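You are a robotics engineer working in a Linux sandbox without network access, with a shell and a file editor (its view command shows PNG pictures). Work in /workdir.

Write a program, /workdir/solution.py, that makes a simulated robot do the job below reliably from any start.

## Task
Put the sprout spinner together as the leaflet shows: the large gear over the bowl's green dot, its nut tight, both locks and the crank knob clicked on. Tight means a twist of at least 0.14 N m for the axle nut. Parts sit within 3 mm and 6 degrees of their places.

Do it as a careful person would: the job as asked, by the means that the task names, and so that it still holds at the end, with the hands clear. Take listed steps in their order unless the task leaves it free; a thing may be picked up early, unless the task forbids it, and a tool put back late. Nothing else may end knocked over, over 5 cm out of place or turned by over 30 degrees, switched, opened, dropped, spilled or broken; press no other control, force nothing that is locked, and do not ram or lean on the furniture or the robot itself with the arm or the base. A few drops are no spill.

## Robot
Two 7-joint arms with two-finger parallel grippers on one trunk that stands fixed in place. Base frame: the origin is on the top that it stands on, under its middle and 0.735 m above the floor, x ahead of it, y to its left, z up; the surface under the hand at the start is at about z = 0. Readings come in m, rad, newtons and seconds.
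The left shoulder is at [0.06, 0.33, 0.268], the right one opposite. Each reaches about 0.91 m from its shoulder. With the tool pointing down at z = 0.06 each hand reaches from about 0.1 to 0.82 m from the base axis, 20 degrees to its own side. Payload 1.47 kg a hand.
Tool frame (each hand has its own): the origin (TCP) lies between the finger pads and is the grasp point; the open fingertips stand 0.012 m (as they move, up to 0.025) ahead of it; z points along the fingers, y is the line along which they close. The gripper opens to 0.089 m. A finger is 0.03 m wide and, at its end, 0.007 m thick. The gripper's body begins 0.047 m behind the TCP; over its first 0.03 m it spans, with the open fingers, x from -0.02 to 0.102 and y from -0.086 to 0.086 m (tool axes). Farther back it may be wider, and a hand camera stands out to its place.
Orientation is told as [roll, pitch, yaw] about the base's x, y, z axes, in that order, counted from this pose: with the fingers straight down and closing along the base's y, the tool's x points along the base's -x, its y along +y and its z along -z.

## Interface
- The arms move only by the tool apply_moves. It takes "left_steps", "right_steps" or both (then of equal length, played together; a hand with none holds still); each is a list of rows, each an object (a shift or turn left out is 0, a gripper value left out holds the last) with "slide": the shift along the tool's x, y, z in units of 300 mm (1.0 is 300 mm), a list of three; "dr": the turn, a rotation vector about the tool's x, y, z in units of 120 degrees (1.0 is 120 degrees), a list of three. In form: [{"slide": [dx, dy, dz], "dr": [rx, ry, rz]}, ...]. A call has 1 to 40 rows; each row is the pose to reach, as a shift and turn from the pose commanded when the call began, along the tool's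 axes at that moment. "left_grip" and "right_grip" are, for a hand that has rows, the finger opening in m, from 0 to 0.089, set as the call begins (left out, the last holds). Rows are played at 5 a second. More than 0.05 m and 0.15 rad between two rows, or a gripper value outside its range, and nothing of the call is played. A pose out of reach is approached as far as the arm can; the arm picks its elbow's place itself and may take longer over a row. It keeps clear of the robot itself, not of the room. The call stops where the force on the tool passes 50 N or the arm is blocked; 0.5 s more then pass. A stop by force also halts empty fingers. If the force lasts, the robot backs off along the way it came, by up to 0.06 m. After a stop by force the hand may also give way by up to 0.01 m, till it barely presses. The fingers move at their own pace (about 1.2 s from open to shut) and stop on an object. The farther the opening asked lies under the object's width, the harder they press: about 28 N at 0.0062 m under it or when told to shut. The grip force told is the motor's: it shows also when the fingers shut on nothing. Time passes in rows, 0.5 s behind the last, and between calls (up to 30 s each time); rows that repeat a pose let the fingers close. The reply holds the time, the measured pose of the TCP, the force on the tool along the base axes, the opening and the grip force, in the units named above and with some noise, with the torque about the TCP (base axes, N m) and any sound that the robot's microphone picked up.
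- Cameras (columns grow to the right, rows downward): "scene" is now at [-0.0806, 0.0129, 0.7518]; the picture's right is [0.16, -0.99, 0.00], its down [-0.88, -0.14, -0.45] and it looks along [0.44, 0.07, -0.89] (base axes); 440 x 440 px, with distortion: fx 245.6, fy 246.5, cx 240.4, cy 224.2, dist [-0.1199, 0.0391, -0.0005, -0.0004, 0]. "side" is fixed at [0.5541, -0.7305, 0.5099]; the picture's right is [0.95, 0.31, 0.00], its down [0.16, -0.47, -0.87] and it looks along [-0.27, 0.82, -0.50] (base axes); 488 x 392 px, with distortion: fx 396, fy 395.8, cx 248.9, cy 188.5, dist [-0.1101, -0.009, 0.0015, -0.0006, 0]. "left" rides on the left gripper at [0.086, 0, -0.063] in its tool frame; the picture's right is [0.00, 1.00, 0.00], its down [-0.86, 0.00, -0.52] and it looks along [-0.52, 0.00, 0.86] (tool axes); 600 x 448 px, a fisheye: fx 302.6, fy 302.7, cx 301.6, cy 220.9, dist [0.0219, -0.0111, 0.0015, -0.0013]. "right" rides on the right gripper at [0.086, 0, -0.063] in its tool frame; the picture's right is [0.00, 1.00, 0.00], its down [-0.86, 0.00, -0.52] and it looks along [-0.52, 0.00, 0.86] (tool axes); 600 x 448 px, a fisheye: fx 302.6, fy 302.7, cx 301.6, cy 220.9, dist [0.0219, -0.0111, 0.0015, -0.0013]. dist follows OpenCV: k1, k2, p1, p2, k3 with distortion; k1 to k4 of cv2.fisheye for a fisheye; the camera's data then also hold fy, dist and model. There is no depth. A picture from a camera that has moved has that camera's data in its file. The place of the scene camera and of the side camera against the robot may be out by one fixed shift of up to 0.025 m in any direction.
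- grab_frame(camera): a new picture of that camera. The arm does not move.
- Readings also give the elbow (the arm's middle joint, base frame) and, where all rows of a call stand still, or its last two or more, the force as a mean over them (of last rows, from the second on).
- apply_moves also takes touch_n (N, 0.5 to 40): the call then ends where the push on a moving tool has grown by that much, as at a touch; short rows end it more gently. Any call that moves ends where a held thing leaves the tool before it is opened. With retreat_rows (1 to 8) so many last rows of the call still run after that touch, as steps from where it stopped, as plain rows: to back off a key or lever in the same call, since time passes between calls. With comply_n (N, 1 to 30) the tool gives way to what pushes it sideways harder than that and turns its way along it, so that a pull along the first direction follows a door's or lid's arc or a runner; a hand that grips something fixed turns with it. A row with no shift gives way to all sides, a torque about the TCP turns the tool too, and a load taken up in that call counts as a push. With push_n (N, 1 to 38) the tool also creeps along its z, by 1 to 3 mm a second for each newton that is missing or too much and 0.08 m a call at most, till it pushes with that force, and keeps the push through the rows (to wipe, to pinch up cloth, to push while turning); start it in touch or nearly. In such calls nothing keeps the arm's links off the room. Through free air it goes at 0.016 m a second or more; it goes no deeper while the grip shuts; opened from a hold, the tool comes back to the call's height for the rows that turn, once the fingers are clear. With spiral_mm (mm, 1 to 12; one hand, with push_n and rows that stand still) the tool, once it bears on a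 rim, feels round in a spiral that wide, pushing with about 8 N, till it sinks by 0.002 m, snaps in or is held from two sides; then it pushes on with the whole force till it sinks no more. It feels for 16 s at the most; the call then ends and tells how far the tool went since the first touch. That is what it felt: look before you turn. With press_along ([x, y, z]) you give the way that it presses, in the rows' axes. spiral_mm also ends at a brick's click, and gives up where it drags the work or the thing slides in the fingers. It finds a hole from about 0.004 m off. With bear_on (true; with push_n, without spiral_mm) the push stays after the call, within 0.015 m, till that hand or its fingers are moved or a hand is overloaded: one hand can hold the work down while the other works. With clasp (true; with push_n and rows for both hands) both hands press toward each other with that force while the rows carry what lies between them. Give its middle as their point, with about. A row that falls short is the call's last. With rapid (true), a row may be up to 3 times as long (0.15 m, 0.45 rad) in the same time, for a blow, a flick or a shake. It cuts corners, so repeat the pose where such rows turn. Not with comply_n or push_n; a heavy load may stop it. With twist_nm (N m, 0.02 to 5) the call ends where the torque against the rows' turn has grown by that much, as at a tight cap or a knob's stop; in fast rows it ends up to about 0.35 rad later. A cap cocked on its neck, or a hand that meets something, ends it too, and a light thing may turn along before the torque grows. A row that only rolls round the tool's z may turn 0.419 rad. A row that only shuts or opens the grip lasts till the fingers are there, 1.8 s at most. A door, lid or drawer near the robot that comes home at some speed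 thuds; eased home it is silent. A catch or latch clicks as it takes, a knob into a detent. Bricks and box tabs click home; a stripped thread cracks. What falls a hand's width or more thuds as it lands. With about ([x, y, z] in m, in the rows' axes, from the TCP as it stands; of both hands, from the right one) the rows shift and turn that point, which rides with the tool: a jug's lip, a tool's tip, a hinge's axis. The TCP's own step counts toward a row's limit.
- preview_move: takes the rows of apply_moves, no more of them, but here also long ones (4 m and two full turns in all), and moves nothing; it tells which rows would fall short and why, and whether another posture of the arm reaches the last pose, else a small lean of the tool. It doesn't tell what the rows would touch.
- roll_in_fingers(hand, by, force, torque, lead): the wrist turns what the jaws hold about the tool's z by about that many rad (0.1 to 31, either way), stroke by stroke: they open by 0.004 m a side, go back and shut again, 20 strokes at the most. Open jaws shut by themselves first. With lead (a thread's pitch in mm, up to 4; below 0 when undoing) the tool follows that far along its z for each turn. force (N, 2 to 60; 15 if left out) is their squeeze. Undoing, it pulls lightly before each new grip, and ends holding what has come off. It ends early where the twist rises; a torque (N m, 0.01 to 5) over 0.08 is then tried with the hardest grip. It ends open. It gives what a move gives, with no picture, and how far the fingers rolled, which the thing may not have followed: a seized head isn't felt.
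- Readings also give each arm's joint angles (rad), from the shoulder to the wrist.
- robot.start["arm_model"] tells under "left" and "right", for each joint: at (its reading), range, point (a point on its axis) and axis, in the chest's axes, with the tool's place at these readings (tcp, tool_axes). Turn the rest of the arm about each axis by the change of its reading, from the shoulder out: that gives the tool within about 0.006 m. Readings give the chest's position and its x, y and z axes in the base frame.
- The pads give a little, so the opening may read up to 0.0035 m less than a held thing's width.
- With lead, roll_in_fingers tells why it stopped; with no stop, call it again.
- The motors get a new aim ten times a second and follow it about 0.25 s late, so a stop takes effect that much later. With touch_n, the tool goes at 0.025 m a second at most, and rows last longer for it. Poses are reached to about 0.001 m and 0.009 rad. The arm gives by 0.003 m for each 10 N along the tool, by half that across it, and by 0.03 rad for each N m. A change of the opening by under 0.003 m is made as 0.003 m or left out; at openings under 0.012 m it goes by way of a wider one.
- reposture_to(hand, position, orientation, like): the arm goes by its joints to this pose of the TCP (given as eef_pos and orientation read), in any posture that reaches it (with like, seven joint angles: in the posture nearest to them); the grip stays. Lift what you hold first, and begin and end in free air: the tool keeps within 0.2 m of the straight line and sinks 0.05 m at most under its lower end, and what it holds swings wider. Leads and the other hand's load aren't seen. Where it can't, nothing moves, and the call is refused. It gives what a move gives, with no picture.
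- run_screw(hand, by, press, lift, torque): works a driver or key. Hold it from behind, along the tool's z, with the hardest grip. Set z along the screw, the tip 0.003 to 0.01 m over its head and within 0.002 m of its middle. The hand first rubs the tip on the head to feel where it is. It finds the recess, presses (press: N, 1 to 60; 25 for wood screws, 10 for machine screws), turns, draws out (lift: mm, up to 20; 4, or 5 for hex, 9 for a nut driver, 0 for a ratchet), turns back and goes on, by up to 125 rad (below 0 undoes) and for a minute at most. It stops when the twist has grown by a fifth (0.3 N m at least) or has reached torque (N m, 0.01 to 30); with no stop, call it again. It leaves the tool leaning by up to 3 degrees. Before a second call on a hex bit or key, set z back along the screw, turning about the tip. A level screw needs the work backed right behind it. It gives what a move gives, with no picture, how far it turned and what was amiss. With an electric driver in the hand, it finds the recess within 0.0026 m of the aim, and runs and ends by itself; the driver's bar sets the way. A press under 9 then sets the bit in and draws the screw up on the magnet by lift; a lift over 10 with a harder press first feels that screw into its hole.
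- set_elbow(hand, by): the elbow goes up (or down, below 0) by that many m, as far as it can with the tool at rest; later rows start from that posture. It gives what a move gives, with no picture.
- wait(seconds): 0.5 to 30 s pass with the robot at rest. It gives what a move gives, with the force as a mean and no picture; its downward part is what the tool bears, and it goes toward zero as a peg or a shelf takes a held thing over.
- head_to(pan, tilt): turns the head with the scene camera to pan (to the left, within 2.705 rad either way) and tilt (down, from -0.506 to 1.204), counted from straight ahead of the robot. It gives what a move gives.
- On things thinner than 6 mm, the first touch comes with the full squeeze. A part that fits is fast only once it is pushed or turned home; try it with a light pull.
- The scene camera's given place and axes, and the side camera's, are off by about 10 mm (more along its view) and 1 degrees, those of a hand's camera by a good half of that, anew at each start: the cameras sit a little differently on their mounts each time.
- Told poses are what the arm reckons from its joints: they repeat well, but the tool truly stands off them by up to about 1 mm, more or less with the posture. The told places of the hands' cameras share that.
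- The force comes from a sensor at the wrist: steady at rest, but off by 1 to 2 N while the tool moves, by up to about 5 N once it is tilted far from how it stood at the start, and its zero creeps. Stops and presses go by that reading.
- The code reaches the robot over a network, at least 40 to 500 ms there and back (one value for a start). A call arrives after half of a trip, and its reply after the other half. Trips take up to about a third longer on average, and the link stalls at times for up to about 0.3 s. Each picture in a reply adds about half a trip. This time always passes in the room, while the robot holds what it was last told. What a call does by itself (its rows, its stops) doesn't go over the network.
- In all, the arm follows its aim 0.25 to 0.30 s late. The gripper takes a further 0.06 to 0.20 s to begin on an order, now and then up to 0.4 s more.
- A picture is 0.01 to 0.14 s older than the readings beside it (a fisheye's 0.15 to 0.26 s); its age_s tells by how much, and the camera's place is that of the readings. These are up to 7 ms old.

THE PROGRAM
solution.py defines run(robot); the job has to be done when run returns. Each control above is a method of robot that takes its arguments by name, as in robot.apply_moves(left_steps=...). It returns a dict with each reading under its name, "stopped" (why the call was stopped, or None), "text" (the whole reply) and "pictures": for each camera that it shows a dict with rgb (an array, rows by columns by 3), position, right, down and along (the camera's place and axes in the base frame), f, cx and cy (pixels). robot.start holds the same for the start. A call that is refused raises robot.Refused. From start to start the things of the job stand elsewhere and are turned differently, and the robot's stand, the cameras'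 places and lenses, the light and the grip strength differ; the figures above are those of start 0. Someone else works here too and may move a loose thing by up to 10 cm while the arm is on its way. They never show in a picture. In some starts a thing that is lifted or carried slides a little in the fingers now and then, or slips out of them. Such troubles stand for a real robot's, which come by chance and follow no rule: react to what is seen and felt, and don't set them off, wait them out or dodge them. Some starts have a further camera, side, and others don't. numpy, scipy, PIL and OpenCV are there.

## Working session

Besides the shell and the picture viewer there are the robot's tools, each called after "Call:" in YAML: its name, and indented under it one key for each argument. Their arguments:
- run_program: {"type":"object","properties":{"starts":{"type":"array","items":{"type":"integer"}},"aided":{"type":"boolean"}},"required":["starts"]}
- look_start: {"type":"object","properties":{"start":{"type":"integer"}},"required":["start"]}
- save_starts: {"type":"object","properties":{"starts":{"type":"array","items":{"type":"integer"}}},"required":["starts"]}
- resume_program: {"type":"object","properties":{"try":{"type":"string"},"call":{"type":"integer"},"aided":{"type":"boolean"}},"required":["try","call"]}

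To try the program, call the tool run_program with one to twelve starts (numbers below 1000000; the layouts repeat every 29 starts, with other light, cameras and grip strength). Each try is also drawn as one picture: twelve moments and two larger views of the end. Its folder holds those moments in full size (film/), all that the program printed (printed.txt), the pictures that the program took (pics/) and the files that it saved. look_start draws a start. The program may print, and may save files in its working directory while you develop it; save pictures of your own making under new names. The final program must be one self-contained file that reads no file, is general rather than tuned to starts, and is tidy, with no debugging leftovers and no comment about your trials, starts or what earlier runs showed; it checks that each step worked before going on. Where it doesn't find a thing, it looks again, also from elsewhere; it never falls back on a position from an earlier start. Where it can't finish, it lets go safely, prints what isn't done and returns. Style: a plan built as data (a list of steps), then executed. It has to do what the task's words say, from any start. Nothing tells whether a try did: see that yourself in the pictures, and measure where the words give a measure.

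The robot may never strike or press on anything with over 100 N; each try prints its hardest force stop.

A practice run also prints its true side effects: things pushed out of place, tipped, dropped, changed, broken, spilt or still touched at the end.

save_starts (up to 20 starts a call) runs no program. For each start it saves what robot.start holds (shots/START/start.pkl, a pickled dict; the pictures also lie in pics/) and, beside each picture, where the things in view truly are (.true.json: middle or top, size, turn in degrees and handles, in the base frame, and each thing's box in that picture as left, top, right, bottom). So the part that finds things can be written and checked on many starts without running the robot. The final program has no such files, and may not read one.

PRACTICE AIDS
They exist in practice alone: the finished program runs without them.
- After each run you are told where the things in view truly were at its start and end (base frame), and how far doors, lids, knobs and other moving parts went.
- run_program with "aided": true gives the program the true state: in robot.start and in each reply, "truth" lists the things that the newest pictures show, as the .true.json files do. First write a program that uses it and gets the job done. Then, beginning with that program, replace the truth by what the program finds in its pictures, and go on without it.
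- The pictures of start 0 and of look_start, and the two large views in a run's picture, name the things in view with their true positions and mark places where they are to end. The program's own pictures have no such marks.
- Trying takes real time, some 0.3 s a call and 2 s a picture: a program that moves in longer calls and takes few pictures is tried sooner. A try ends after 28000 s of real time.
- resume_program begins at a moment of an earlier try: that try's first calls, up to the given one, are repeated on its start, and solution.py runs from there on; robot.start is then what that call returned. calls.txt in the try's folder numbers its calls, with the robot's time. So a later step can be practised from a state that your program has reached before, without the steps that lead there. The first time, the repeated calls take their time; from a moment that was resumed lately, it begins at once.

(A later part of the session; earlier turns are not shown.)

```bash
cd /workdir; ls; ls dev/src; wc -l dev/src/*; cat dev/src/75_grips.py
```

```text
dev
log.txt
pics
runs
shots
solution.py
start0
view
00_head.py
10_geometry.py
20_kinematics.py
30_parts.py
40_views.py
50_fitting.py
55_finding.py
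60_room.py
70_motion.py
75_grips.py
80_looking.py
85_handling.py
90_plan.py
    39 dev/src/00_head.py
   170 dev/src/10_geometry.py
   124 dev/src/20_kinematics.py
   171 dev/src/30_parts.py
   140 dev/src/40_views.py
   191 dev/src/50_fitting.py
   195 dev/src/55_finding.py
    79 dev/src/60_room.py
   381 dev/src/70_motion.py
   184 dev/src/75_grips.py
   299 dev/src/80_looking.py
   468 dev/src/85_handling.py
    56 dev/src/90_plan.py
  2497 total
# ---------------------------------------------------------------- planning grips

BACK_OFF, LIFT = 0.065, 0.05
RELAY_COST, TOPPLING_COST, SPARE_BAND_COST = 4.0, 2.0, 3.0


def leaning_grips(kind, band, lean):
    """The best grips with the tool at one lean to the part's axis, for several heights of the fingertips above what
    the part stands or lies on, and with an upright tool also a little to either side. Each is a tool pose in the part's
    frame and a cost for how poorly it holds."""
    contact = np.linspace([*band.at, band.z[0]], [*band.at, band.z[1]], 41) * MM
    tip, R = fingertip(band.shut), turn(Y, lean) @ FINGERS_DOWN
    aside, depth = np.array(list(itertools.product(np.arange(-14, 14.1), np.arange(0, 12, 0.5)))).T * MM
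    tools = pose(R, contact[20] - apply(R, aside[:, None] * X + (tip - depth)[:, None] * Z))
    x, _, z = np.moveaxis(carry(inverse(tools), contact), -1, 0)
    inset = np.min([PAD_HALF_WIDTH - abs(x), tip - z, z - tip + PAD_LENGTH], 0)
    held = ramp(inset, 0, 5 * MM).mean(1) * length(contact[-1] - contact[0])
    cost = np.where(held > 1.2 * MM, 7 * MM / (held + 1e-9), np.inf) + 25 * abs(aside)
    way_in = np.concatenate([finger_balls(band.ajar) - [0, 0, back, 0] for back in np.linspace(0, BACK_OFF, 9)])
    closing = finger_balls(band.shut + 2.4 * MM)
    for balls, least, good in ((closing, 0.3, 1.1), (way_in, 1, 2.5), (np.array(BODY) * MM, 8, 15)):
        cost += tightness((kind.distance(carry(tools, balls[:, :3])) - balls[:, 3]).min(1), least * MM, good * MM)
    corners = carry(tools, np.array([[side * PAD_HALF_WIDTH, 0, tip] for side in (-1, 1)]))
    standing = (corners[..., 2] if math.cos(lean) > 0 else kind.height - corners[..., 2]).min(1)
    lying = kind.radius - (corners[..., 0] * np.sign(R[0, 2])).max(1)
    limits = [(standing > a * MM) & (lying > b * MM) for a in (-np.inf, 1.6, 2.6, 4.5) for b in (-np.inf, 1.6, 3, 5)]
    limits += [side * aside > 4.5 * MM for side in (-1, 1) if lean == 0]
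    choices = [np.where(limit, cost, np.inf) for limit in limits]
    return [(tools[i], cost[i]) for i in sorted({choice.argmin() for choice in choices if np.isfinite(choice.min())})]


@functools.cache
def grips(kind, band):
    leans = np.arange(-180, 180, 15) if kind.small else np.arange(-52.5, 53, 7.5)
    leans = np.r_[leans, leans + 180] if kind is LARGE_GEAR else leans
    tools, costs = map(np.array, zip(*(grip for lean in leans for grip in leaning_grips(kind, band, lean * DEG))))
    if kind.eared:
        return np.concatenate([tools, about(np.r_[band.at, 0] * MM, spin(Z, math.pi)) @ tools]), np.tile(costs, 2)
    return tools, costs + SPARE_BAND_COST * kind.bands.index(band)


def alike(kind, T):
    """The poses of a part that are as good as this one for taking hold of it."""
    if kind is LARGE_GEAR:
        return T @ spin(Z, circle(kind.teeth))
    return T[None] if kind.eared else squared(T) @ spin(Z, circle(24 if abs(T[2, 2]) > 0.5 else 72))


def hand_cost(space, thing, band, tools):
    """A cost for how little room a hand has to shut on a thing at these tool poses, and to come and go."""
    fingers = np.concatenate([finger_balls(band.shut), finger_balls(band.ajar)])
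    way_in = np.concatenate([finger_balls(band.ajar)[::2] - [0, 0, back, 0] for back in (0.012, 0.03, BACK_OFF)])
    body = np.concatenate([np.array(BODY) * MM - [0, 0, back, 0] for back in (0, BACK_OFF)])

    def over_table(poses):
        balls = np.concatenate([finger_balls(band.ajar), body[:len(BODY)]])
        return np.where((poses[:, 2, :3] @ balls[:, :3].T + poses[:, 2, 3:] > balls[:, 3]).all(1), 0, np.inf)

    def room_for(balls, least, good):
        return lambda poses: space.tightness(space.clearance(moved_balls(poses, balls), [thing], good), least, good)

    return screened(tools, over_table, room_for(body, 8 * MM, 22 * MM), room_for(fingers, MM, 3 * MM),
                    room_for(way_in, 2 * MM, 6 * MM))


def arm_cost(space, arm, band, tools, detours):
    """A cost for how hard it is for an arm to be at these tool poses, and to go from there to each of their detours."""
    def cramp(gap):
        return lambda q: 2 * space.tightness(space.arm_clearance(arm, q, gap), LEAST_CLEARANCE, 0.04)

    q = arm.chain.postures(tools)
    cost = screened(q, arm.chain.strain, cramp(band.ajar))
    for detour in detours:
        possible = np.isfinite(cost)
        if possible.any():
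            there = arm.chain.postures(detour(tools[possible]))
            jump = np.where(abs(there - q[possible]).max(1) < 1.2, 0, np.inf)
            cost[possible] += jump + 0.3 * screened(there, arm.chain.strain, cramp(band.shut))
    return cost + space.misgivings(arm, backed(tools))


def backed(tools):
    return tools @ shift(-BACK_OFF * Z)


@dataclass
class Site:
    """A pose in which a part is to be taken or put down.

    `lift` is how far straight above it the part is carried, `sweep` how far it is turned to and fro there, and
    `upright` whether the tool has to be along the part's axis. A part that topples when let go ends at `after`.
    """
    pose: np.ndarray
    lift: float = LIFT
    sweep: float = 0.0
    upright: bool = False
    after: np.ndarray = None

    def costs(self, space, thing, band, arms, tools):
        """For each of the arms, a cost for holding the thing here by a band at each of these tool poses."""
        turns = [about(place_of(self.pose), spin(Z, side * self.sweep)) for side in (-1, 1) if self.sweep]

        def along_axis(poses):
            if not self.upright:
                return 0.6 * np.arccos(np.clip(-poses[:, 2, 2], -1, 1))
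            off = length(carry(inverse(poses), place_of(self.pose) + np.outer([0, 0.04], Z))[..., :2]).max(1)
            return np.where(off < 3 * MM, 0, np.inf)

        def room_when(motion):
            return lambda poses: hand_cost(space, thing, band, motion @ poses) / (1 + len(turns))

        hand = screened(tools, along_axis, *map(room_when, [pose(), *turns])) + TOPPLING_COST * (self.after is not None)
        detours = [backed] + [motion.__matmul__ for motion in [shift(self.lift * Z), *turns]]
        costs, possible = np.tile(hand, (len(arms), 1)), np.isfinite(hand)
        for arm, cost in zip(arms, costs):
            cost[possible] += arm_cost(space, arm, band, tools[possible], detours) if possible.any() else 0
        return costs

    def table(self, space, thing):
        """For each arm and each of the part's grips, the least cost here and the tool pose that has it."""
        tables = []
        for band in thing.kind.bands:
            tools = alike(thing.kind, self.pose)[:, None] @ grips(thing.kind, band)[0]
            costs = self.costs(space, thing, band, space.arms, tools.reshape(-1, 4, 4)).reshape(2, *tools.shape[:2])
            if thing.kind is LARGE_GEAR:  # Held with its pin toward a pad, it comes on with the pin to one side.
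                costs += 1.5 * ramp(abs(tools[..., :3, 1] @ self.pose[:3, 0]), 0.9, 0.5)
            tables.append((costs.min(1), tools[costs.argmin(1), np.arange(tools.shape[1])]))
        return [np.concatenate(column, 1) for column in zip(*tables)]


def free_spots(space, thing):
    """Level places with room for a thing and the hand round it: one near it, and one that both arms reach well."""
    places = GROUND[(abs(GROUND[..., 0] - 0.32) < 0.14) & (abs(GROUND[..., 1]) < 0.6)]
    places = places[abs(board_distance(space.boards, places)) > thing.kind.extent + 0.012]
    room = np.min([space.room.distance(places + 0.02 * Z)] + [
        length((places - other.middle)[:, :2]) - other.kind.extent
        for other in space.parts + space.fixtures[1:] if other is not thing], 0) - thing.kind.extent
    reach = np.array([abs(length(places - arm.base) - 0.38) for arm in space.arms])
    spots = []
    for remoteness in (reach.min(0) + 0.5 * length(places - thing.middle), reach.max(0)):
        cost = 0.25 * tightness(room, 0.015, 0.08) + remoteness
        if np.isfinite(cost.min(initial=np.inf)):
            spots.append(places[cost.argmin()])
    return [spot + ground_at(space.boards, spot) * Z for spot in spots]


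def resting_sites(space, thing):
    """Ways to put a thing down for a new grip: upright, aslant and, if it is far over, so that it topples back."""
    kind, sites = thing.kind, []
    ways = [(0, 0, yaw) for yaw in circle(8 if kind.eared else 1) if kind is not KNOB]
    tilts = [(tilt, tilt) for tilt in kind.lying[:1] if kind.small or tilt_of(thing.pose) > math.pi / 2]
    tilts += [kind.toppling] * bool(tilt_of(thing.pose) > kind.toppling[0] * DEG)
    ways += [(*pair, azimuth) for pair in tilts for azimuth in circle(8)]
    for spot, (*pair, azimuth) in itertools.product(free_spots(space, thing), ways):
        before, after = (resting_pose(kind, attitude(tilt * DEG, azimuth), spot * [1, 1, 0], spot[2]) for tilt in pair)
        sites.append(Site(before, after=after if pair[0] != pair[1] else None))
    return sites


def present_site(space, thing):
    """The site where a thing is now, with a lift that takes it clear of the spinner if it is on or in that."""
    return Site(thing.pose, max(0.135 - thing.bottom, 0.03) if space.on_spinner(thing) else LIFT)


def next_move(space, thing, seat):
    """The first move of the cheapest way to the seat: the arm, its band and tool pose, and the site to go to."""
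    bands, hold_cost = zip(*((band, cost) for band in thing.kind.bands for cost in grips(thing.kind, band)[1]))
    (here, tools), there = present_site(space, thing).table(space, thing), seat.table(space, thing)[0] + hold_cost
    sites, onward = [seat], [there]
    if (here + there).min() > RELAY_COST + there.min() + 2:
        rests = resting_sites(space, thing)
        puts = np.array([site.table(space, thing)[0] for site in rests]).reshape(-1, *there.shape)
        takes = np.array([put if site.after is None else Site(site.after).table(space, thing)[0]
                          for site, put in zip(rests, puts)]).reshape(puts.shape)
        to_go = (takes + there).min((1, 2)) + RELAY_COST
        between = (takes[:, None] + hold_cost + puts).min((2, 3)) + RELAY_COST
        for _ in range(2):
            to_go = np.minimum(to_go, (between + to_go).min(1, initial=np.inf))
        sites, onward = sites + rests, onward + list(puts + hold_cost + to_go[:, None, None])
    total = here + np.array(onward)
    if not np.isfinite(total.min()):
        raise Trouble(f'no grip on the {thing.kind.name} leads to its seat')
    site, arm, grip = np.unravel_index(total.argmin(), total.shape)
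    return space.arms[arm], bands[grip], tools[arm, grip], sites[site]
```

```bash
cd /workdir; cat dev/src/85_handling.py
```

```text
# ---------------------------------------------------------------- handling parts

GUARD_FORCE, LIGHT_PUSH, SLIDING_FORCE, HEAVIEST_PART = 6, 4, 20, 5
NUT_TORQUE, NUT_LEAD, NUT_LEAST_TURNS = 0.19, 1.0, 3
NUT_SWEEP, LONG_STROKE_ROOM = 45, 0.21


@dataclass(frozen=True)
class Seat:
    """Where and how a part is fitted: on which `host`, and `at` which place of it in millimetres.

    `heights` are those of the part's foot above the table, in millimetres: where it clears all that is mounted, where
    it may first touch, and where pushing lightly leaves it. `sweep` is how many degrees it is turned to and fro to
    find its way in. `finish` makes it fast and lets go of it, which takes it down by `travel` more.
    """
    kind: Kind
    host: Kind
    at: tuple
    heights: tuple
    finish: object
    sweep: float = 0
    travel: float = 0

    @property
    def tolerance(self):
        """How far off its height the part may seem, and still be in and not caught on something."""
        return min((self.heights[1] - self.heights[2]) / 2, 4.5) * MM

    def pose(self, space):
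        host = levelled(space.mounted_part(self.host).pose)
        T = host @ shift(np.array([*self.at, self.heights[2]]) * MM - host[2, 3] * Z)
        return meshed(T, space.mounted_part(SMALL_GEAR).pose) if self.kind is LARGE_GEAR else T

    def site(self, space):
        lift = (self.heights[0] - self.heights[2]) * MM
        return Site(self.pose(space), lift, self.sweep * DEG, upright=self.finish is screw_tight)


def meshed(large, small):
    """The large gear's pose, turned so that its teeth pass between those of the small one."""
    toward = angle_about(Z, X, place_of(large - small))
    phase = (yaw_of(small) - toward) * SMALL_GEAR.teeth + (yaw_of(large) - toward - math.pi) * LARGE_GEAR.teeth
    return large @ spin(Z, wrap(math.pi - phase) / LARGE_GEAR.teeth)


def take_hold(space, thing, arm, band, tool):
    """Shuts a hand on a thing, at about the planned tool pose, and gives the thing's pose as a last look shows it."""
    kind, grip = thing.kind, inverse(thing.pose) @ tool
    arm.set_fingers(band.ajar)
    space.travel(arm, backed(tool), [tool])
    found = fit(kind, thing.pose, [view_of(space, thing, space.snap(arm))], slack(1, 0.3, 1, 0.5), (4, *FINE))
    if found.quality < 0.2 or length(carry(found.pose, kind.middle) - thing.middle) > 4 * MM:
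        raise Trouble(f'the {kind.name} is no longer where it was')
    tool = found.pose @ grip
    space.setbacks.append((arm, backed(tool)))
    arm.engaged = True
    if arm.feel_to(tool @ shift(-0.012 * Z), 5 * MM, GUARD_FORCE) or arm.feel_to(tool, 2 * MM, GUARD_FORCE):
        raise Trouble(f'the fingers met something on their way to the {kind.name}')
    arm.settle(tool)
    if length(place_of(arm.tool - tool)) > 2.5 * MM:
        raise Trouble(f'the fingers do not get to the {kind.name}')
    arm.set_fingers(0)
    if not -3.5 * MM < arm.gap - band.shut < 3.5 * MM:
        raise Trouble(f'the fingers did not shut on the {kind.name} as they should')
    space.setbacks.pop()
    return found.pose


def pick_up(space, thing, arm, band, tool):
    """Takes a part and lifts it, and sets it back if it snags or something else hangs on it."""
    grip, lift = inverse(thing.pose) @ tool, present_site(space, thing).lift
    thing.pose = take_hold(space, thing, arm, band, tool)
    arm.load, arm.band, arm.grip = thing, band, grip
    arm.hold = centred(thing.kind, band, inverse(arm.tool) @ thing.pose)
    start = arm.tool
    for height in (8 * MM, lift):
        snagged = arm.feel_to(shift(height * Z) @ start, 5 * MM, 2 * GUARD_FORCE)
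        if snagged or arm.force_at_rest - arm.read('contact_force')[2] > HEAVIEST_PART:
            arm.feel_to(start, 2 * MM, SLIDING_FORCE)
            let_go(space, arm)
            raise Trouble(f'the {thing.kind.name} does not lift freely')


def centred(kind, band, hold):
    """A part's pose in the tool, as the pads leave it: its band midway between them and flat against them."""
    middle = np.array([*band.at, np.mean(band.z)]) * MM
    flat = unit(axis_of(hold) * [1, 0, 1])
    R = Rotation.from_rotvec(np.cross(axis_of(hold), flat)).as_matrix() @ hold[:3, :3]
    if kind.eared:
        R = turn(flat, wrap(angle_about(flat, R[:, 1], Y), math.pi)) @ R
    return pose(R, carry(hold, middle) * [1, 0, 1] - R @ middle)


def check_hold(arm, view):
    """Corrects the pose of the held part by what the hand's own camera shows of it, by much only on good evidence.

    The part can slide down and swing between the pads, but only a large one shows its swing.
    """
    thing, closing = arm.load, arm.tool[:3, 1]
    axes = np.c_[np.cross(closing, axis_of(thing.pose)), closing, axis_of(thing.pose)]

    def moved(start, aside, down, swing, reaches):
        leeway = np.array([aside, 0.1, down, 0.1, 0.2 if thing.kind.small else swing, 2 if thing.kind.teeth else 1e-3])
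        guess = shift(-start * MM * Z) @ thing.pose
        return fit(thing.kind, guess, [view], leeway * np.repeat([MM, DEG], 3), (*reaches, *FINE), axes)

    near = moved(0, 0.7, 0.8, 1, (4,))
    far = max((moved(start, 1, 4, 4, (12, 8, 5)) for start in ((0, 5, 10) if thing.kind.wide else (0,))),
              key=lambda found: found.quality)
    found = far if far.quality > 1.3 * near.quality else near
    if found.quality > PLAUSIBLE:
        thing.pose, arm.hold = found.pose, inverse(arm.tool) @ found.pose


def placings(space, arm, site):
    """The poses that the held part may have at a site, and a cost for each.

    The crank pin is kept off the robot's side, where the hand would have little room to fit the knob.
    """
    kind = arm.load.kind
    frames = alike(kind, site.pose)
    if kind not in (LID, LARGE_GEAR):
        frames = frames @ spin(Z, angle_about(Z, arm.grip[:3, 1], Y))
    cramping = 4 * ramp(frames[:, 0, 0], -0.4, -0.85) * (kind is LARGE_GEAR)
    return frames, site.costs(space, arm.load, arm.band, [arm], frames @ arm.grip)[0] + cramping


def carry_to(space, arm, site):
    """Brings the held part to above a site, and gives the pose that it is to have there."""
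    frames, costs = placings(space, arm, site)
    above, down = shift(site.lift * Z) @ frames @ inverse(arm.hold), shift(-site.lift * Z)
    space.reach_best([(arm, above, costs)], then=lambda tool: [down @ tool, backed(down @ tool)])
    return frames[np.argmin([arm.miss(tool) for tool in above])]


def let_go(space, arm):
    """Opens the fingers a little, draws the hand back along them, and opens them wide."""
    thing, arm.load = arm.load, None
    arm.set_fingers(arm.band.ajar if thing else min(arm.gap + 12 * MM, WIDEST))
    arm.feel_to(backed(arm.tool), 5 * MM, 2 * GUARD_FORCE)
    arm.engaged = False
    space.open_hand(arm)


def put_down(space, arm, site):
    target = carry_to(space, arm, site)
    check_hold(arm, space.snap(arm))
    tool = target @ inverse(arm.hold)
    if not arm.feel_to(shift(6 * MM * Z) @ tool, 5 * MM, GUARD_FORCE):
        arm.feel_to(shift(-4 * MM * Z) @ tool, 0.8 * MM, 2)
    let_go(space, arm)


def move_spinner(space, T):
    """Slides and turns all that is mounted so that the spinner's body comes to a pose, or to that pose turned round."""
    body = spinner_body(space).pose
    turned = about(place_of(body), spin(Z, wrap(yaw_of(T) - yaw_of(body), math.pi)))
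    motion = shift(place_of(T - body) * [1, 1, 0]) @ turned
    for thing in space.mounted:
        thing.pose = motion @ thing.pose


def spinner_body(space):
    """The part to know the spinner's place by: its lid if that is on, and else its bowl."""
    return [thing for thing in space.mounted if thing.kind.eared][-1]


def check_spinner(space, view):
    """Tells whether a view shows the spinner where it was, and corrects its place, the more the steeper the view."""
    body = spinner_body(space)
    found = fit(body.kind, body.pose, [view_of(space, body, view)], slack(1.5, 0.7, 0.1, 0.5), (5, *FINE))
    change = untwist(inverse(body.pose) @ found.pose)
    if found.quality < LIKELY or found.share_seen < 0.1 or length(change[:2]) > 3.5 * MM:
        return False
    trust = 0.7 * ramp(unit(view.eye - carry(body.pose, body.kind.rings[0].centre))[2], 0.25, 0.6)
    move_spinner(space, body.pose @ twist(trust * change))
    return True


def find_spinner(space):
    """Finds the spinner anew with a free hand."""
    body, top = spinner_body(space), [thing for thing in space.mounted if thing.kind.wide][-1]
    for search in (False, True, True):
        if search:
            view, centre = look_at(space, top.middle, 0.36, from_above, top), top.middle
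            height = top.pose[2, 3] + top.kind.rings[0].z * MM
            for _, place in sightings(top.kind, [view], centre - 0.2, centre + 0.2, height)[:1]:
                move_spinner(space, shift(place - centre) @ body.pose)
        views = [view_of(space, body, view) for view in look_twice(space, body)]
        found = refine(body.kind, scan(body.kind, [body.pose], views, 2.5 * MM), views, slack(3, 0.1, 0.1, 10))
        if found.quality > PLAUSIBLE:
            return move_spinner(space, found.pose)
    raise Trouble('the spinner is not in sight')


def seat_cost(space, seat, way=np.zeros(3)):
    """The least cost of working at a seat if the spinner stood some way off, and then a little nearer to the robot."""
    body = spinner_body(space).pose
    move_spinner(space, shift(way - 0.01 * X) @ body)
    cost = seat.site(space).table(space, Thing(seat.kind, pose()))[0].min()
    move_spinner(space, body)
    return cost


def best_slide(space, seat):
    """A short way over free table that takes the spinner to where a hand gets at a seat."""
    ways = np.linspace(0.02, 0.1, 5)[:, None, None] * heading(circle(12))
    bowls = moved_balls(shift(ways + (BOARD_TOP + MM) * Z) @ space.mounted_part(BOWL).pose, BOWL.skin)
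    ways = ways[np.minimum.accumulate(space.clearance(bowls, space.mounted)) > 4 * MM]
    costs = np.array([seat_cost(space, seat, way) for way in ways]) + 20 * ramp(length(ways), 0.04, 0.1)
    if not np.isfinite(costs).any():
        raise Trouble(f'there is no place near by where a hand gets at the seat of the {seat.kind.name}')
    return ways[costs.argmin()]


def bring_within_reach(space, seat):
    """Slides the spinner by the lid's handle if a seat seems out of reach. Failing that, it is tried where it is."""
    if np.isfinite(seat_cost(space, seat)) or space.failures > 4:
        return
    find_spinner(space)
    lid, way = space.mounted_part(LID), best_slide(space, seat)
    arm, band, tool, _ = next_move(space, lid, Site(shift(way) @ lid.pose))
    take_hold(space, lid, arm, band, tool)
    start = arm.tool
    arm.feel_to(shift(way + 3 * MM * unit(way)) @ start, 2 * MM, SLIDING_FORCE)
    move_spinner(space, shift(place_of(arm.tool - start)) @ lid.pose)
    let_go(space, arm)
    find_spinner(space)
    if not np.isfinite(seat_cost(space, seat)):
        raise Trouble('the spinner has not slid far enough')


def find_crank_pin(space):
    """Sets the turn of the large gear from pictures that show its crank pin beyond doubt."""
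    gear, views = space.mounted_part(LARGE_GEAR), []
    for lean in (0.15, 0, 0.35, -0.3):
        pin = carry(gear.pose, np.r_[CRANK, 21] * MM)
        view = look_at(space, pin, 0.16, from_near(Z + lean * gear.pose[:3, 0]), gear)
        views.append(view_of(space, gear, view))
        found = refine(LARGE_GEAR, gear.pose, views, slack(1, 0.5, 0.5, 5), rough=False)
        if found.quality < PLAUSIBLE:
            find_spinner(space)
            views.clear()
            continue
        second, best = np.sort(mark_evidence(LARGE_GEAR, found.pose, views)[1])[-2:]
        if best > max(1.5, 1.4 * second):
            gear.pose = levelled(found.pose)
            return
    if not space.on_spinner(next_part(space, KNOB)):
        raise Trouble('the crank pin does not show')


def slide_on(arm, seat, target):
    """Lowers the held part onto its seat, feeling for the way in if it catches; False if there is none."""
    def tool_at(height):
        return shift(Z * (height - target[2, 3])) @ target @ inverse(arm.hold)

    def short():
        return arm.load.pose[2, 3] - target[2, 3]

    def turn_to(angle):
        now = angle_about(Z, tool_at(0)[:3, 1], arm.tool[:3, 1])
        arm.press(LIGHT_PUSH, list(about(place_of(target), spin(Z, np.linspace(0, angle - now, 11)[1:])) @ arm.tool))

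    ready = tool_at(seat.heights[1] * MM + 4 * MM)
    arm.go(tool_at(arm.load.pose[2, 3]))
    if arm.feel_to(ready, 5 * MM, GUARD_FORCE):
        return False
    arm.settle(ready)
    arm.feel_to(tool_at(target[2, 3] - MM), MM, 3)
    shares = (0.5, 1, 0.3, -0.4, -1, 0) if seat.kind.teeth else ()
    turning = [functools.partial(turn_to, share * seat.sweep * DEG) for share in shares]
    spiral = functools.partial(arm.press, 10, spiral_mm=4)
    for tactic in [functools.partial(arm.press, LIGHT_PUSH), *turning, spiral, *turning]:
        before = short()
        tactic()
        while -7 * MM < short() < before - 1.5 * MM:
            before = short()
            arm.press(LIGHT_PUSH)
        if short() < seat.tolerance:
            return short() > -7 * MM
    return False


def rest(space, arm):
    arm.press(8)
    let_go(space, arm)


def push_till_click(space, arm, thing, forces):
    """Pushes ever harder till one more part has clicked on. The push leans toward the arm's base, since the arm gives
    outward, and toward the middle of the bowl, which would else tip."""
    outward = (thing.middle - space.mounted[0].middle) * [1, 1, 0]
    lean = 0.2 * arm.tool[2, 2] * unit((thing.middle - arm.base) * [1, 1, 0])
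    lean -= 0.15 * unit(outward) * ramp(length(outward), 0.06, 0.09)
    before = space.link.clicks
    for force in forces:
        if space.link.clicks <= before:
            arm.press(force, lean=lean)


def push_with_fingertips(space, thing):
    top = carry(thing.pose, thing.kind.height * Z)
    tools = pose(turn(Z, circle(24)) @ FINGERS_DOWN, top + (fingertip(0) + 0.035) * Z)
    arm = space.reach_best([(arm, tools, 0) for arm in space.arms], then=lambda tool: [shift(-0.035 * Z) @ tool])
    start = min(tools, key=arm.miss)
    arm.set_fingers(0)
    arm.settle(start)
    arm.engaged = True
    if arm.feel_to(shift(-0.04 * Z) @ start, 2 * MM, 3):
        push_till_click(space, arm, thing, (18, 25, 33))
    arm.go(start)
    arm.engaged = False


def click(space, arm):
    """Pushes the part home: in the grip, and then with the shut fingertips on its top if it is not fast."""
    thing, wanted = arm.load, space.clicks_wanted + 1
    if space.link.clicks < wanted:
        push_till_click(space, arm, thing, (14, 18, 22))
    let_go(space, arm)
    for _ in range(2):
        if space.link.clicks < wanted:
            push_with_fingertips(space, thing)
    if space.link.clicks < wanted:
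        raise Trouble(f'the {thing.kind.name} does not click')


def secure(space):
    """Clicks on again any part that was heard to pop off."""
    for thing in [thing for thing in space.mounted if thing.kind in CLICKING] * 2:
        if space.link.clicks < space.clicks_wanted:
            push_with_fingertips(space, thing)
    if space.link.clicks < space.clicks_wanted:
        raise Trouble('a part that was clicked on has come loose')


def screw_tight(space, arm):
    """Turns the nut down till it takes the torque. One that binds within its first turns is undone again.

    Beside a column the robot's own long strokes would wedge the hand, so there it is wound back for each short one.
    """
    cramped = min(length((place_of(arm.tool) - other.base)[:2]) for other in space.arms) < LONG_STROKE_ROOM
    stroke, wound_back = 2 * NUT_SWEEP * DEG if cramped else 25, turn(Z, NUT_SWEEP * DEG) @ arm.tool[:3, :3]
    arm.load, rolled = None, 0
    for _ in range(40 if cramped else 4):
        if cramped:
            arm.go(pose(wound_back, place_of(arm.tool)))
        text = arm.command('roll_in_fingers', hand=arm.name, by=stroke, lead=NUT_LEAD, torque=NUT_TORQUE)['text']
        rolled += float(re.search(r'fingers rolled: *([-\d.]+)', text)[1])
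        if 'rose to the torque' in text and rolled > NUT_LEAST_TURNS * 2 * math.pi:
            return let_go(space, arm)
    arm.command('roll_in_fingers', hand=arm.name, by=-min(rolled + 3, 25), lead=-NUT_LEAD)
    raise Trouble('the nut does not screw down tight')


def seated_fit(space, thing):
    """The fit of a mounted part in new pictures, which is higher up if the part has caught on something."""
    views = [view_of(space, thing, view) for view in look_twice(space, thing)]
    found = refine(thing.kind, thing.pose, views, slack(1, 0.7, 0.5, 5), rough=False)
    raised = max((refine(thing.kind, shift(height * MM * Z) @ thing.pose, views, slack(1.5, 2, 2, 5), rough=False)
                  for height in (6, 10, 14, 19)), key=lambda other: other.quality)
    return raised if raised.quality > max(1.25 * found.quality, PLAUSIBLE) else found


def inspect(space, thing, dragged):
    """Looks whether a part that counts as mounted sits in its place, and makes it a loose part again if not."""
    for searched in (dragged, True):
        if searched:
            with contextlib.suppress(Trouble):
                find_spinner(space)
        found = seated_fit(space, thing)
        if found.quality > 0.2 and length(place_of(found.pose - thing.pose)) < 3.5 * MM:
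            if thing.kind.eared:
                move_spinner(space, found.pose)
            thing.pose = pose(turn(Z, yaw_of(found.pose)), place_of(thing.pose))
            return
    space.mounted.remove(thing)
    thing.pose, thing.fallen = (found.pose, False) if found.quality > PLAUSIBLE else (thing.pose, True)
    raise Trouble(f'the {thing.kind.name} does not sit in its place')


def fetch(space, seat):
    """Gets a part into a hand with a grip that suits its seat, by way of the table where it needs a new grip."""
    thing = next_part(space, seat.kind, place_of(seat.pose(space)))
    thing.tries -= 1
    for _ in range(4):
        locate(space, thing)
        seat_site = seat.site(space)
        arm, band, tool, site = next_move(space, thing, seat_site)
        pick_up(space, thing, arm, band, tool)
        if site is seat_site:
            return arm
        put_down(space, arm, site)
    raise Trouble(f'the {seat.kind.name} was put down too often')


def aim(space, arm, seat):
    """Brings the held part to above its seat, checks on both, and gives the pose that the part is to have."""
    for searched in (False, True):
        target = inverse(seat.pose(space)) @ carry_to(space, arm, seat.site(space))
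        view = space.snap(arm)
        check_hold(arm, view)
        if check_spinner(space, view) or searched:
            return seat.pose(space) @ target
        find_spinner(space)


def lift_clear(arm):
    arm.feel_to(shift(max(0.135 - arm.load.bottom, 0.01) * Z) @ arm.tool, 5 * MM, 2 * GUARD_FORCE)


def mount(space, seat):
    """Brings a part to its seat, fits it and checks it: by sight, unless its click or its torque has told."""
    secure(space)
    if seat.kind is KNOB:
        find_crank_pin(space)
    arm = fetch(space, seat)
    thing = arm.load
    for last in (False, True):
        target = aim(space, arm, seat)
        if slide_on(arm, seat, target):
            break
        lift_clear(arm)
        if last:
            raise Trouble(f'the {seat.kind.name} does not go onto its seat')
    drag = place_of(thing.pose - target) * [1, 1, 0]
    dragged = length(drag) > 2.5 * MM
    if dragged and seat.host is not LARGE_GEAR:
        move_spinner(space, shift(drag) @ spinner_body(space).pose)
    seat.finish(space, arm)
    thing.pose = pose(turn(Z, yaw_of(thing.pose)), place_of(seat.pose(space)) - seat.travel * MM * Z)
    space.mounted.append(thing)
    if seat.finish is rest:
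        inspect(space, thing, dragged)
    elif dragged:
        with contextlib.suppress(Trouble):
            find_spinner(space)


def withdraw(space):
    """Takes both hands well away from the spinner."""
    secure(space)
    for arm in space.arms:
        if not space.make_way(arm, np.array([[*space.mounted[0].middle, 0.16]])):
            raise Blocked(f'the {arm.name} hand finds no way from the spinner')


def recover(space):
    """Leaves both hands empty and clear, with what they held lying on the table."""
    for arm in space.arms:
        if arm.load:
            lift_clear(arm)
            put_down(space, arm, min(resting_sites(space, arm.load),
                                     key=lambda site: placings(space, arm, site)[1].min() + 2 * tilt_of(site.pose)))
        elif arm.engaged:
            let_go(space, arm)


def give_up(space):
    """Sets down whatever is still held: on a free spot or else straight below."""
        recover(space)
    for arm in space.arms:
        if arm.load:
            with contextlib.suppress(Trouble):
                arm.feel_to(shift(-arm.load.bottom * Z) @ arm.tool, 3 * MM, 3)
                let_go(space, arm)
```

```bash
cd /workdir; cat dev/src/00_head.py dev/src/30_parts.py dev/src/60_room.py dev/src/90_plan.py
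```

```text
"""Puts the sprout spinner together with two arms.

PLAN, at the end of this file, lists the leaflet's steps. For each step the robot finds the part in its hand
cameras, plans a grip that suits both the part's resting place and its seat (setting it down in between where
none does), fits the part by feel and then checks it. Lengths are in metres unless a table says millimetres.
"""
import contextlib
import copy
import functools
import itertools
import math
import re
from dataclasses import dataclass, field

import cv2
import numpy as np
from scipy import ndimage
from scipy.linalg import block_diag
from scipy.spatial.transform import Rotation

MM = 0.001
DEG = math.pi / 180
X, Y, Z = np.eye(3)


class Trouble(Exception):
    """An action did not have the effect it should have."""


class Blocked(Trouble):
    """An arm does not get to a pose."""


class Lost(Trouble):
    """A part is not where it was thought to be, and has to be searched for."""

    def __init__(self, thing, why):
        super().__init__(f'the {thing.kind.name} is lost: {why}')
        thing.tries, thing.certain = 0, False
# ---------------------------------------------------------------- the parts

@dataclass(frozen=True)
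class Ring:
    """A level circular edge, in millimetres, notched to some `depth` if it has `teeth`."""
    z: float
    r: float
    at: tuple = (0, 0)
    teeth: int = 0
    depth: float = 0

    @property
    def centre(self):
        return np.array([*self.at, self.z]) * MM

    def outline(self):
        """Points on the edge, and the stretch of edge that each stands for."""
        if self.teeth:
            angles = (np.arange(self.teeth)[:, None] + [-0.35, -0.25, -0.1, 0.1, 0.25, 0.35]).ravel() / self.teeth
            radii = self.r - self.depth * np.tile([1, 0.55, 0, 0, 0.55, 1], self.teeth)
        else:
            angles = np.linspace(0, 1, 4 * math.ceil(2 + 1.5 * math.sqrt(self.r)), endpoint=False)
            radii = np.full(len(angles), self.r)
        corners = self.centre + radii[:, None] * heading(2 * math.pi * angles) * MM
        stretches = np.roll(corners, -1, 0) - corners
        return corners + stretches / 2 * bool(self.teeth), stretches


@dataclass(frozen=True)
class Band:
    """The stretch of a part that the fingers close on, in millimetres."""
    z: tuple
    width: float
    at: tuple = (0, 0)

    @property
    def shut(self):
        return self.width * MM

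    @property
    def ajar(self):
        return min(self.shut + 12 * MM, WIDEST)


@dataclass(frozen=True, eq=False)
class Kind:
    """The shape of a part, upright as in the finished spinner, with the origin in the middle of its foot.

    It is held by the first of its `bands` if that can be done. `marks` are spots of another colour (x, y, z, radius)
    that tell which way the part is turned. `lying` are the tilts, in degrees, at which it can rest aslant. Set down at
    the first tilt of `toppling`, it settles at the second.
    """
    name: str
    colour: str
    solids: tuple
    bands: tuple = ()
    rings: tuple = ()
    metal: tuple = ()
    marks: tuple = ()
    lying: tuple = ()
    toppling: tuple = (180, 180)
    eared: bool = False

    def skin(self):
        """Points on the part's edges, as balls without a size."""
        points = np.concatenate([s.rims[0].reshape(-1, 3) for s in self.solids + self.metal])
        return np.c_[points, np.zeros(len(points))]

    def height(self):
        return max(s.z[1] for s in self.solids) * MM

    def middle(self):
        return Z * self.height / 2

    def radius(self):
        return max(max(s.r) for s in self.solids) * MM

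    def extent(self):
        return length(self.skin[:, :3] - self.middle).max()

    @property
    def small(self):
        return self.radius < 0.02

    @property
    def wide(self):
        return self.radius > 0.05

    @property
    def teeth(self):
        return max([ring.teeth for ring in self.rings], default=0)

    def distance(self, points):
        return np.min([s.distance(points) for s in self.solids + self.metal], 0)

    def shows(self, points, eye):
        """Which points on the part the part itself does not hide from the eye."""
        sight = points + np.array([2.5, 5, 9, 14, 22])[:, None, None] * MM * unit(eye - points)
        return np.all([solid.distance(sight) > -0.4 * MM for solid in self.solids], (0, 1))


EARS = ((92, 0), (-92, 0))
AXLE = (0, -48)
CRANK = (25, 0)
GREEN_DOT = np.array([0, -72, 44]) * MM
BOWL_MOUTH = rod(85, 85.5, 73)

BOWL = Kind('bowl', 'white',
            (rod(0, 85.5, 64, 79, wall=5.3), *[rod(79.5, 85.5, 0.5, at=(x, 0), core=(12, 11)) for x in (-90, 90)]),
            rings=(Ring(85.5, 79), Ring(85.5, 73.7)),
            metal=tuple(rod(85.5, 103, 3.75, at=ear) for ear in EARS), eared=True)
BASKET = Kind('basket', 'green', (rod(0, 60, 56, 67, wall=4), rod(0, 4, 56), rod(0, 20, 8.8), rod(20, 26, 4.3)),
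              bands=(Band((5, 20), 17.6),), rings=(Ring(60, 67), Ring(60, 63.3), Ring(20, 9)))
DISC = Kind('drive disc', 'white', (rod(6, 10, 67), rod(0, 6, 60), rod(10, 20, 7.5)),
            bands=(Band((22, 46), 9.4),), rings=(Ring(9.8, 67), Ring(45.8, 4.7)), metal=(rod(20, 46, 4.6),))
LID = Kind('lid', 'blue',
           (rod(0, 2.4, 79), rod(2.4, 4, 79, 77.6), rod(4, 29, 1, at=(0, 33), core=(24, 5)),
            *[rod(0, 4, 11, at=ear) for ear in EARS], rod(0, 4, 0.5, core=(88, 8.5))),
           bands=(Band((6, 29), 12, at=(0, 33)),), rings=(Ring(4, 5.5), *[Ring(4, 4.7, ear) for ear in EARS]),
           metal=(rod(4, 17.5, 5, at=AXLE), rod(17.5, 29, 3.4, at=AXLE)), marks=((*AXLE, 19, 4.5),), eared=True)
LOCK = Kind('lock', 'red', (rod(0, 18, 9), rod(18, 20, 9, 7.3)),
            bands=(Band((0, 18), 18),), lying=(90,), toppling=(115, 90),
            rings=(Ring(18, 9), Ring(20, 7.3), Ring(0, 9), Ring(0, 4.5)))
SMALL_GEAR = Kind('small gear', 'yellow', (rod(0, 8, 14.5), rod(8, 19, 9.4)),
                  bands=(Band((8, 19), 18.8), Band((0, 8), 29)), lying=(112,), toppling=(45, 0),
                  rings=(Ring(19, 9.4), Ring(19, 4.5), Ring(0, 5), *[Ring(z, 15, teeth=10, depth=5.4) for z in (0, 8)]))
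LARGE_GEAR = Kind('large gear', 'orange', (rod(0, 8, 37), rod(8, 14, 11)),
                  bands=(Band((0, 8), 74.4),), lying=(-168.5, 90), toppling=(72, 0),
                  rings=(Ring(14, 11), Ring(14, 5), Ring(0, 5.5),
                         *[Ring(z, 37.3, teeth=28, depth=5.2) for z in (0, 8)]),
                  metal=(rod(8, 21, 3, at=CRANK),), marks=((*CRANK, 10, 2.8), (*CRANK, 21, 3)))
NUT = Kind('nut', 'white', (rod(12, 24.3, 12.3), rod(24.3, 26, 12.3, 11), rod(0, 12, 6.75)),
           bands=(Band((12, 24.3), 24.8),), lying=(90, 65), toppling=(115, 90),
           rings=(Ring(24.3, 12.3), Ring(12, 12.3), Ring(0, 6.75), Ring(0, 3.6)))
KNOB = Kind('knob', 'black', (rod(0, 10, 6.75), rod(10, 28, 6.75, 9.3), rod(28, 39, 9.3, 9.5), rod(39, 44, 9.5, 6.5)),
            bands=(Band((25, 40), 19), Band((0, 10), 13.5)), lying=(90,), toppling=(115, 90))
PARTS = (BOWL, BASKET, LID, LARGE_GEAR, DISC, SMALL_GEAR, LOCK, LOCK, NUT, KNOB)
CLICKING = (LOCK, KNOB)


@dataclass(eq=False)
class Thing:
    """A part or a fixture at its pose.

    The pose of a part that has `fallen` is only a guess, and a close look has made sure of one that is `certain`. One
    with no `tries` left is searched for anew.
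    """
    kind: Kind
    pose: np.ndarray
    fallen: bool = False
    certain: bool = False
    tries: int = 3

    @property
    def middle(self):
        return carry(self.pose, self.kind.middle)

    @property
    def box(self):
        points = carry(self.pose, self.kind.skin[:, :3])
        return points.min(0), points.max(0)

    @property
    def bottom(self):
        return self.box[0][2]
# ---------------------------------------------------------------- the room

CELL = 0.01
CORNER = np.array([-0.5, -1.2, 0])
GROUND = np.moveaxis(np.indices((140, 240, 1))[..., 0], 0, -1) * CELL + CORNER
WORK_STRIP = GROUND[(abs(GROUND[..., 0] - 0.3) < 0.2) & (abs(GROUND[..., 1]) < 0.7)]
ROBOT_HALF_WIDTH = 0.465
TALLEST = 0.29
OUTSKIRTS = 0.515
FAR = 0.08

FLANGE = Kind('flange', 'white', (rod(0, 14, 67),))
POLE = Kind('pole', 'black', (rod(0, 130, 50), rod(50, 130, 1, core=(110, 28)), rod(130, 800, 35, 120, at=(-20, 0))))
POLE_BALLS = np.array([(0, 0, z, 50) for z in range(10, 400, 40)] + [(x, 0, 90, 48) for x in (-90, -45, 45, 90)]) * MM


def cell_of(points):
    return (points - CORNER) / CELL


def bare_ground(view, things):
    """For each cell of the ground, whether the view has it in sight, and whether it shows table or a known thing.

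    Once the boards are known, their colour counts for nothing elsewhere.
    """
    known = sum(view.silhouette(thing.kind.solids + thing.kind.metal, thing.pose, 6) for thing in things) > 0
    bare, uv = view.colour('wood' if any(thing.kind is BOARD for thing in things) else 'bare'), view.project(GROUND)
    seen = sample(view.seen, uv) > 0.99
    return seen, seen & (sample(np.maximum(bare, known), uv) > 0.4)


def main_patches(mask):
    patches, _ = ndimage.label(mask)
    sizes = np.bincount(patches.ravel())
    return mask & (sizes > 0.2 * sizes[1:].max(initial=0))[patches]


class Room:
    """What stands on and round the table besides the known things, carved out along the lines of sight to bare table.

    Nothing is carved off what stands on the far side, which may lean over as a leaflet does. Walls are taken to rise
    wherever the table ends. The first chart is rough, and each later one adds to the last.
    """

    def __init__(self, views, things, earlier=None):
        self.rough = earlier is None
        seen, bare = zip(*(bare_ground(view, things) for view in views))
        table = ndimage.binary_opening(ndimage.binary_closing(2 * np.sum(bare, 0) > np.sum(seen, 0)), iterations=2)
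        self.table = main_patches(table & (GROUND[..., 0] > 0.05))
        if not self.table.any():
            raise Trouble('the table is not in view')
        raised = ndimage.binary_opening(~self.table & (GROUND[..., 0] > 0.14), np.ones((5, 5)))
        heights = TALLEST * ndimage.binary_dilation(raised, mask=~self.table, iterations=3)
        for view, mask in zip(views, bare):
            landings = (mask & self.table).astype(np.float32)
            for z in np.arange(0.02, min(TALLEST, view.eye[2] - 0.05), 0.02):
                landing = view.eye + (GROUND + z * Z - view.eye) * view.eye[2] / (view.eye[2] - z)
                clear = (sample(landings, cell_of(landing)[..., 1::-1]) > 0.99) & (GROUND[..., 0] < OUTSKIRTS)
                heights = np.where(clear, np.minimum(heights, z), heights)
        heights = ndimage.grey_closing(ndimage.grey_opening(heights, 2), 3)
        self.heights = np.where(self.within_walls(0.04 if self.rough else 0.01), heights, 1.0)
        if earlier and not earlier.rough:
            self.table, self.heights = self.table | earlier.table, np.minimum(self.heights, earlier.heights)
        levels = np.arange(0, TALLEST + 0.2, CELL)
        self.field = (ndimage.distance_transform_edt(self.heights[..., None] <= levels) - 0.5) * CELL

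    def within_walls(self, margin):
        x, y = GROUND[..., 0], GROUND[..., 1]
        corners = cv2.convexHull(np.int32(np.argwhere(self.table)[:, ::-1]))
        hull = cv2.fillConvexPoly(np.zeros(x.shape, np.uint8), corners, 1)
        hull[x[:, 0] < 0.35] = hull[abs(x[:, 0] - 0.25) < 0.1].any(0)
        return (cv2.erode(hull, disk(margin / CELL)) > 0) | (abs(y) < ROBOT_HALF_WIDTH) & (x < 0.5)

    def distance(self, points):
        return ndimage.map_coordinates(self.field, np.moveaxis(cell_of(points), -1, 0), order=1, mode='nearest')

    def admits(self, kind, place):
        """False where a part would be in or behind something on the far side, and can only be a picture of one."""
        return place[0] - kind.radius / 2 < OUTSKIRTS or self.distance(place[None])[0] > 0.01
# ---------------------------------------------------------------- the plan

ATTEMPTS = 10


@dataclass(frozen=True)
class Step:
    text: str
    action: object
    arguments: tuple = ()


def fitting(text, *seat, **more):
    return Step(text, mount, (Seat(*seat, **more),))


NUT_SEAT = Seat(NUT, LID, AXLE, (135, 115, 111), screw_tight, sweep=NUT_SWEEP, travel=6.5)
PLAN = [
    Step('look over the table', first_look),
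    Step('calibrate the hand cameras', calibrate_cameras),
    Step('find the bowl and its green dot', find_green_dot),
    fitting('basket onto the centre pin', BASKET, BOWL, (0, 0), (120, 24, 10), rest),
    fitting('drive disc onto the basket', DISC, BOWL, (0, 0), (120, 71, 64), rest),
    fitting('lid on, its axle over the green dot', LID, BOWL, (0, 0), (130, 110, 85.6), rest),
    fitting('click the first lock on', LOCK, LID, EARS[0], (125, 103, 92), click, travel=1.5),
    fitting('click the second lock on', LOCK, LID, EARS[1], (125, 103, 92), click, travel=1.5),
    Step('slide the spinner out if it stands too close for turning the nut', bring_within_reach, (NUT_SEAT,)),
    fitting('small gear onto the shaft', SMALL_GEAR, LID, (0, 0), (132, 110, 90), rest, sweep=35),
    fitting('large gear onto the axle', LARGE_GEAR, LID, AXLE, (135, 115, 90), rest, sweep=8),
    Step('screw the nut tight', mount, (NUT_SEAT,)),
    fitting('click the knob onto the crank pin', KNOB, LARGE_GEAR, CRANK, (155, 111, 99.5), click, travel=1.5),
    Step('take the hands clear', withdraw),
]


def carry_out(space, step):
    """Tries a step, clearing up after each failure and searching for what is lost. Tells whether it was done."""
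    for space.failures in range(ATTEMPTS):
        try:
            recover(space)
            search_table(space)
            step.action(space, *step.arguments)
            return True
        except Exception as trouble:
            print(f'{step.text}: {trouble}')
    return False


def run(robot):
    space = Workspace(robot)
    for index, step in enumerate(PLAN):
        if not carry_out(space, step):
            give_up(space)
            print('Not done:', '; '.join(step.text for step in PLAN[index:]))
            return
    print('The spinner is put together.')
```

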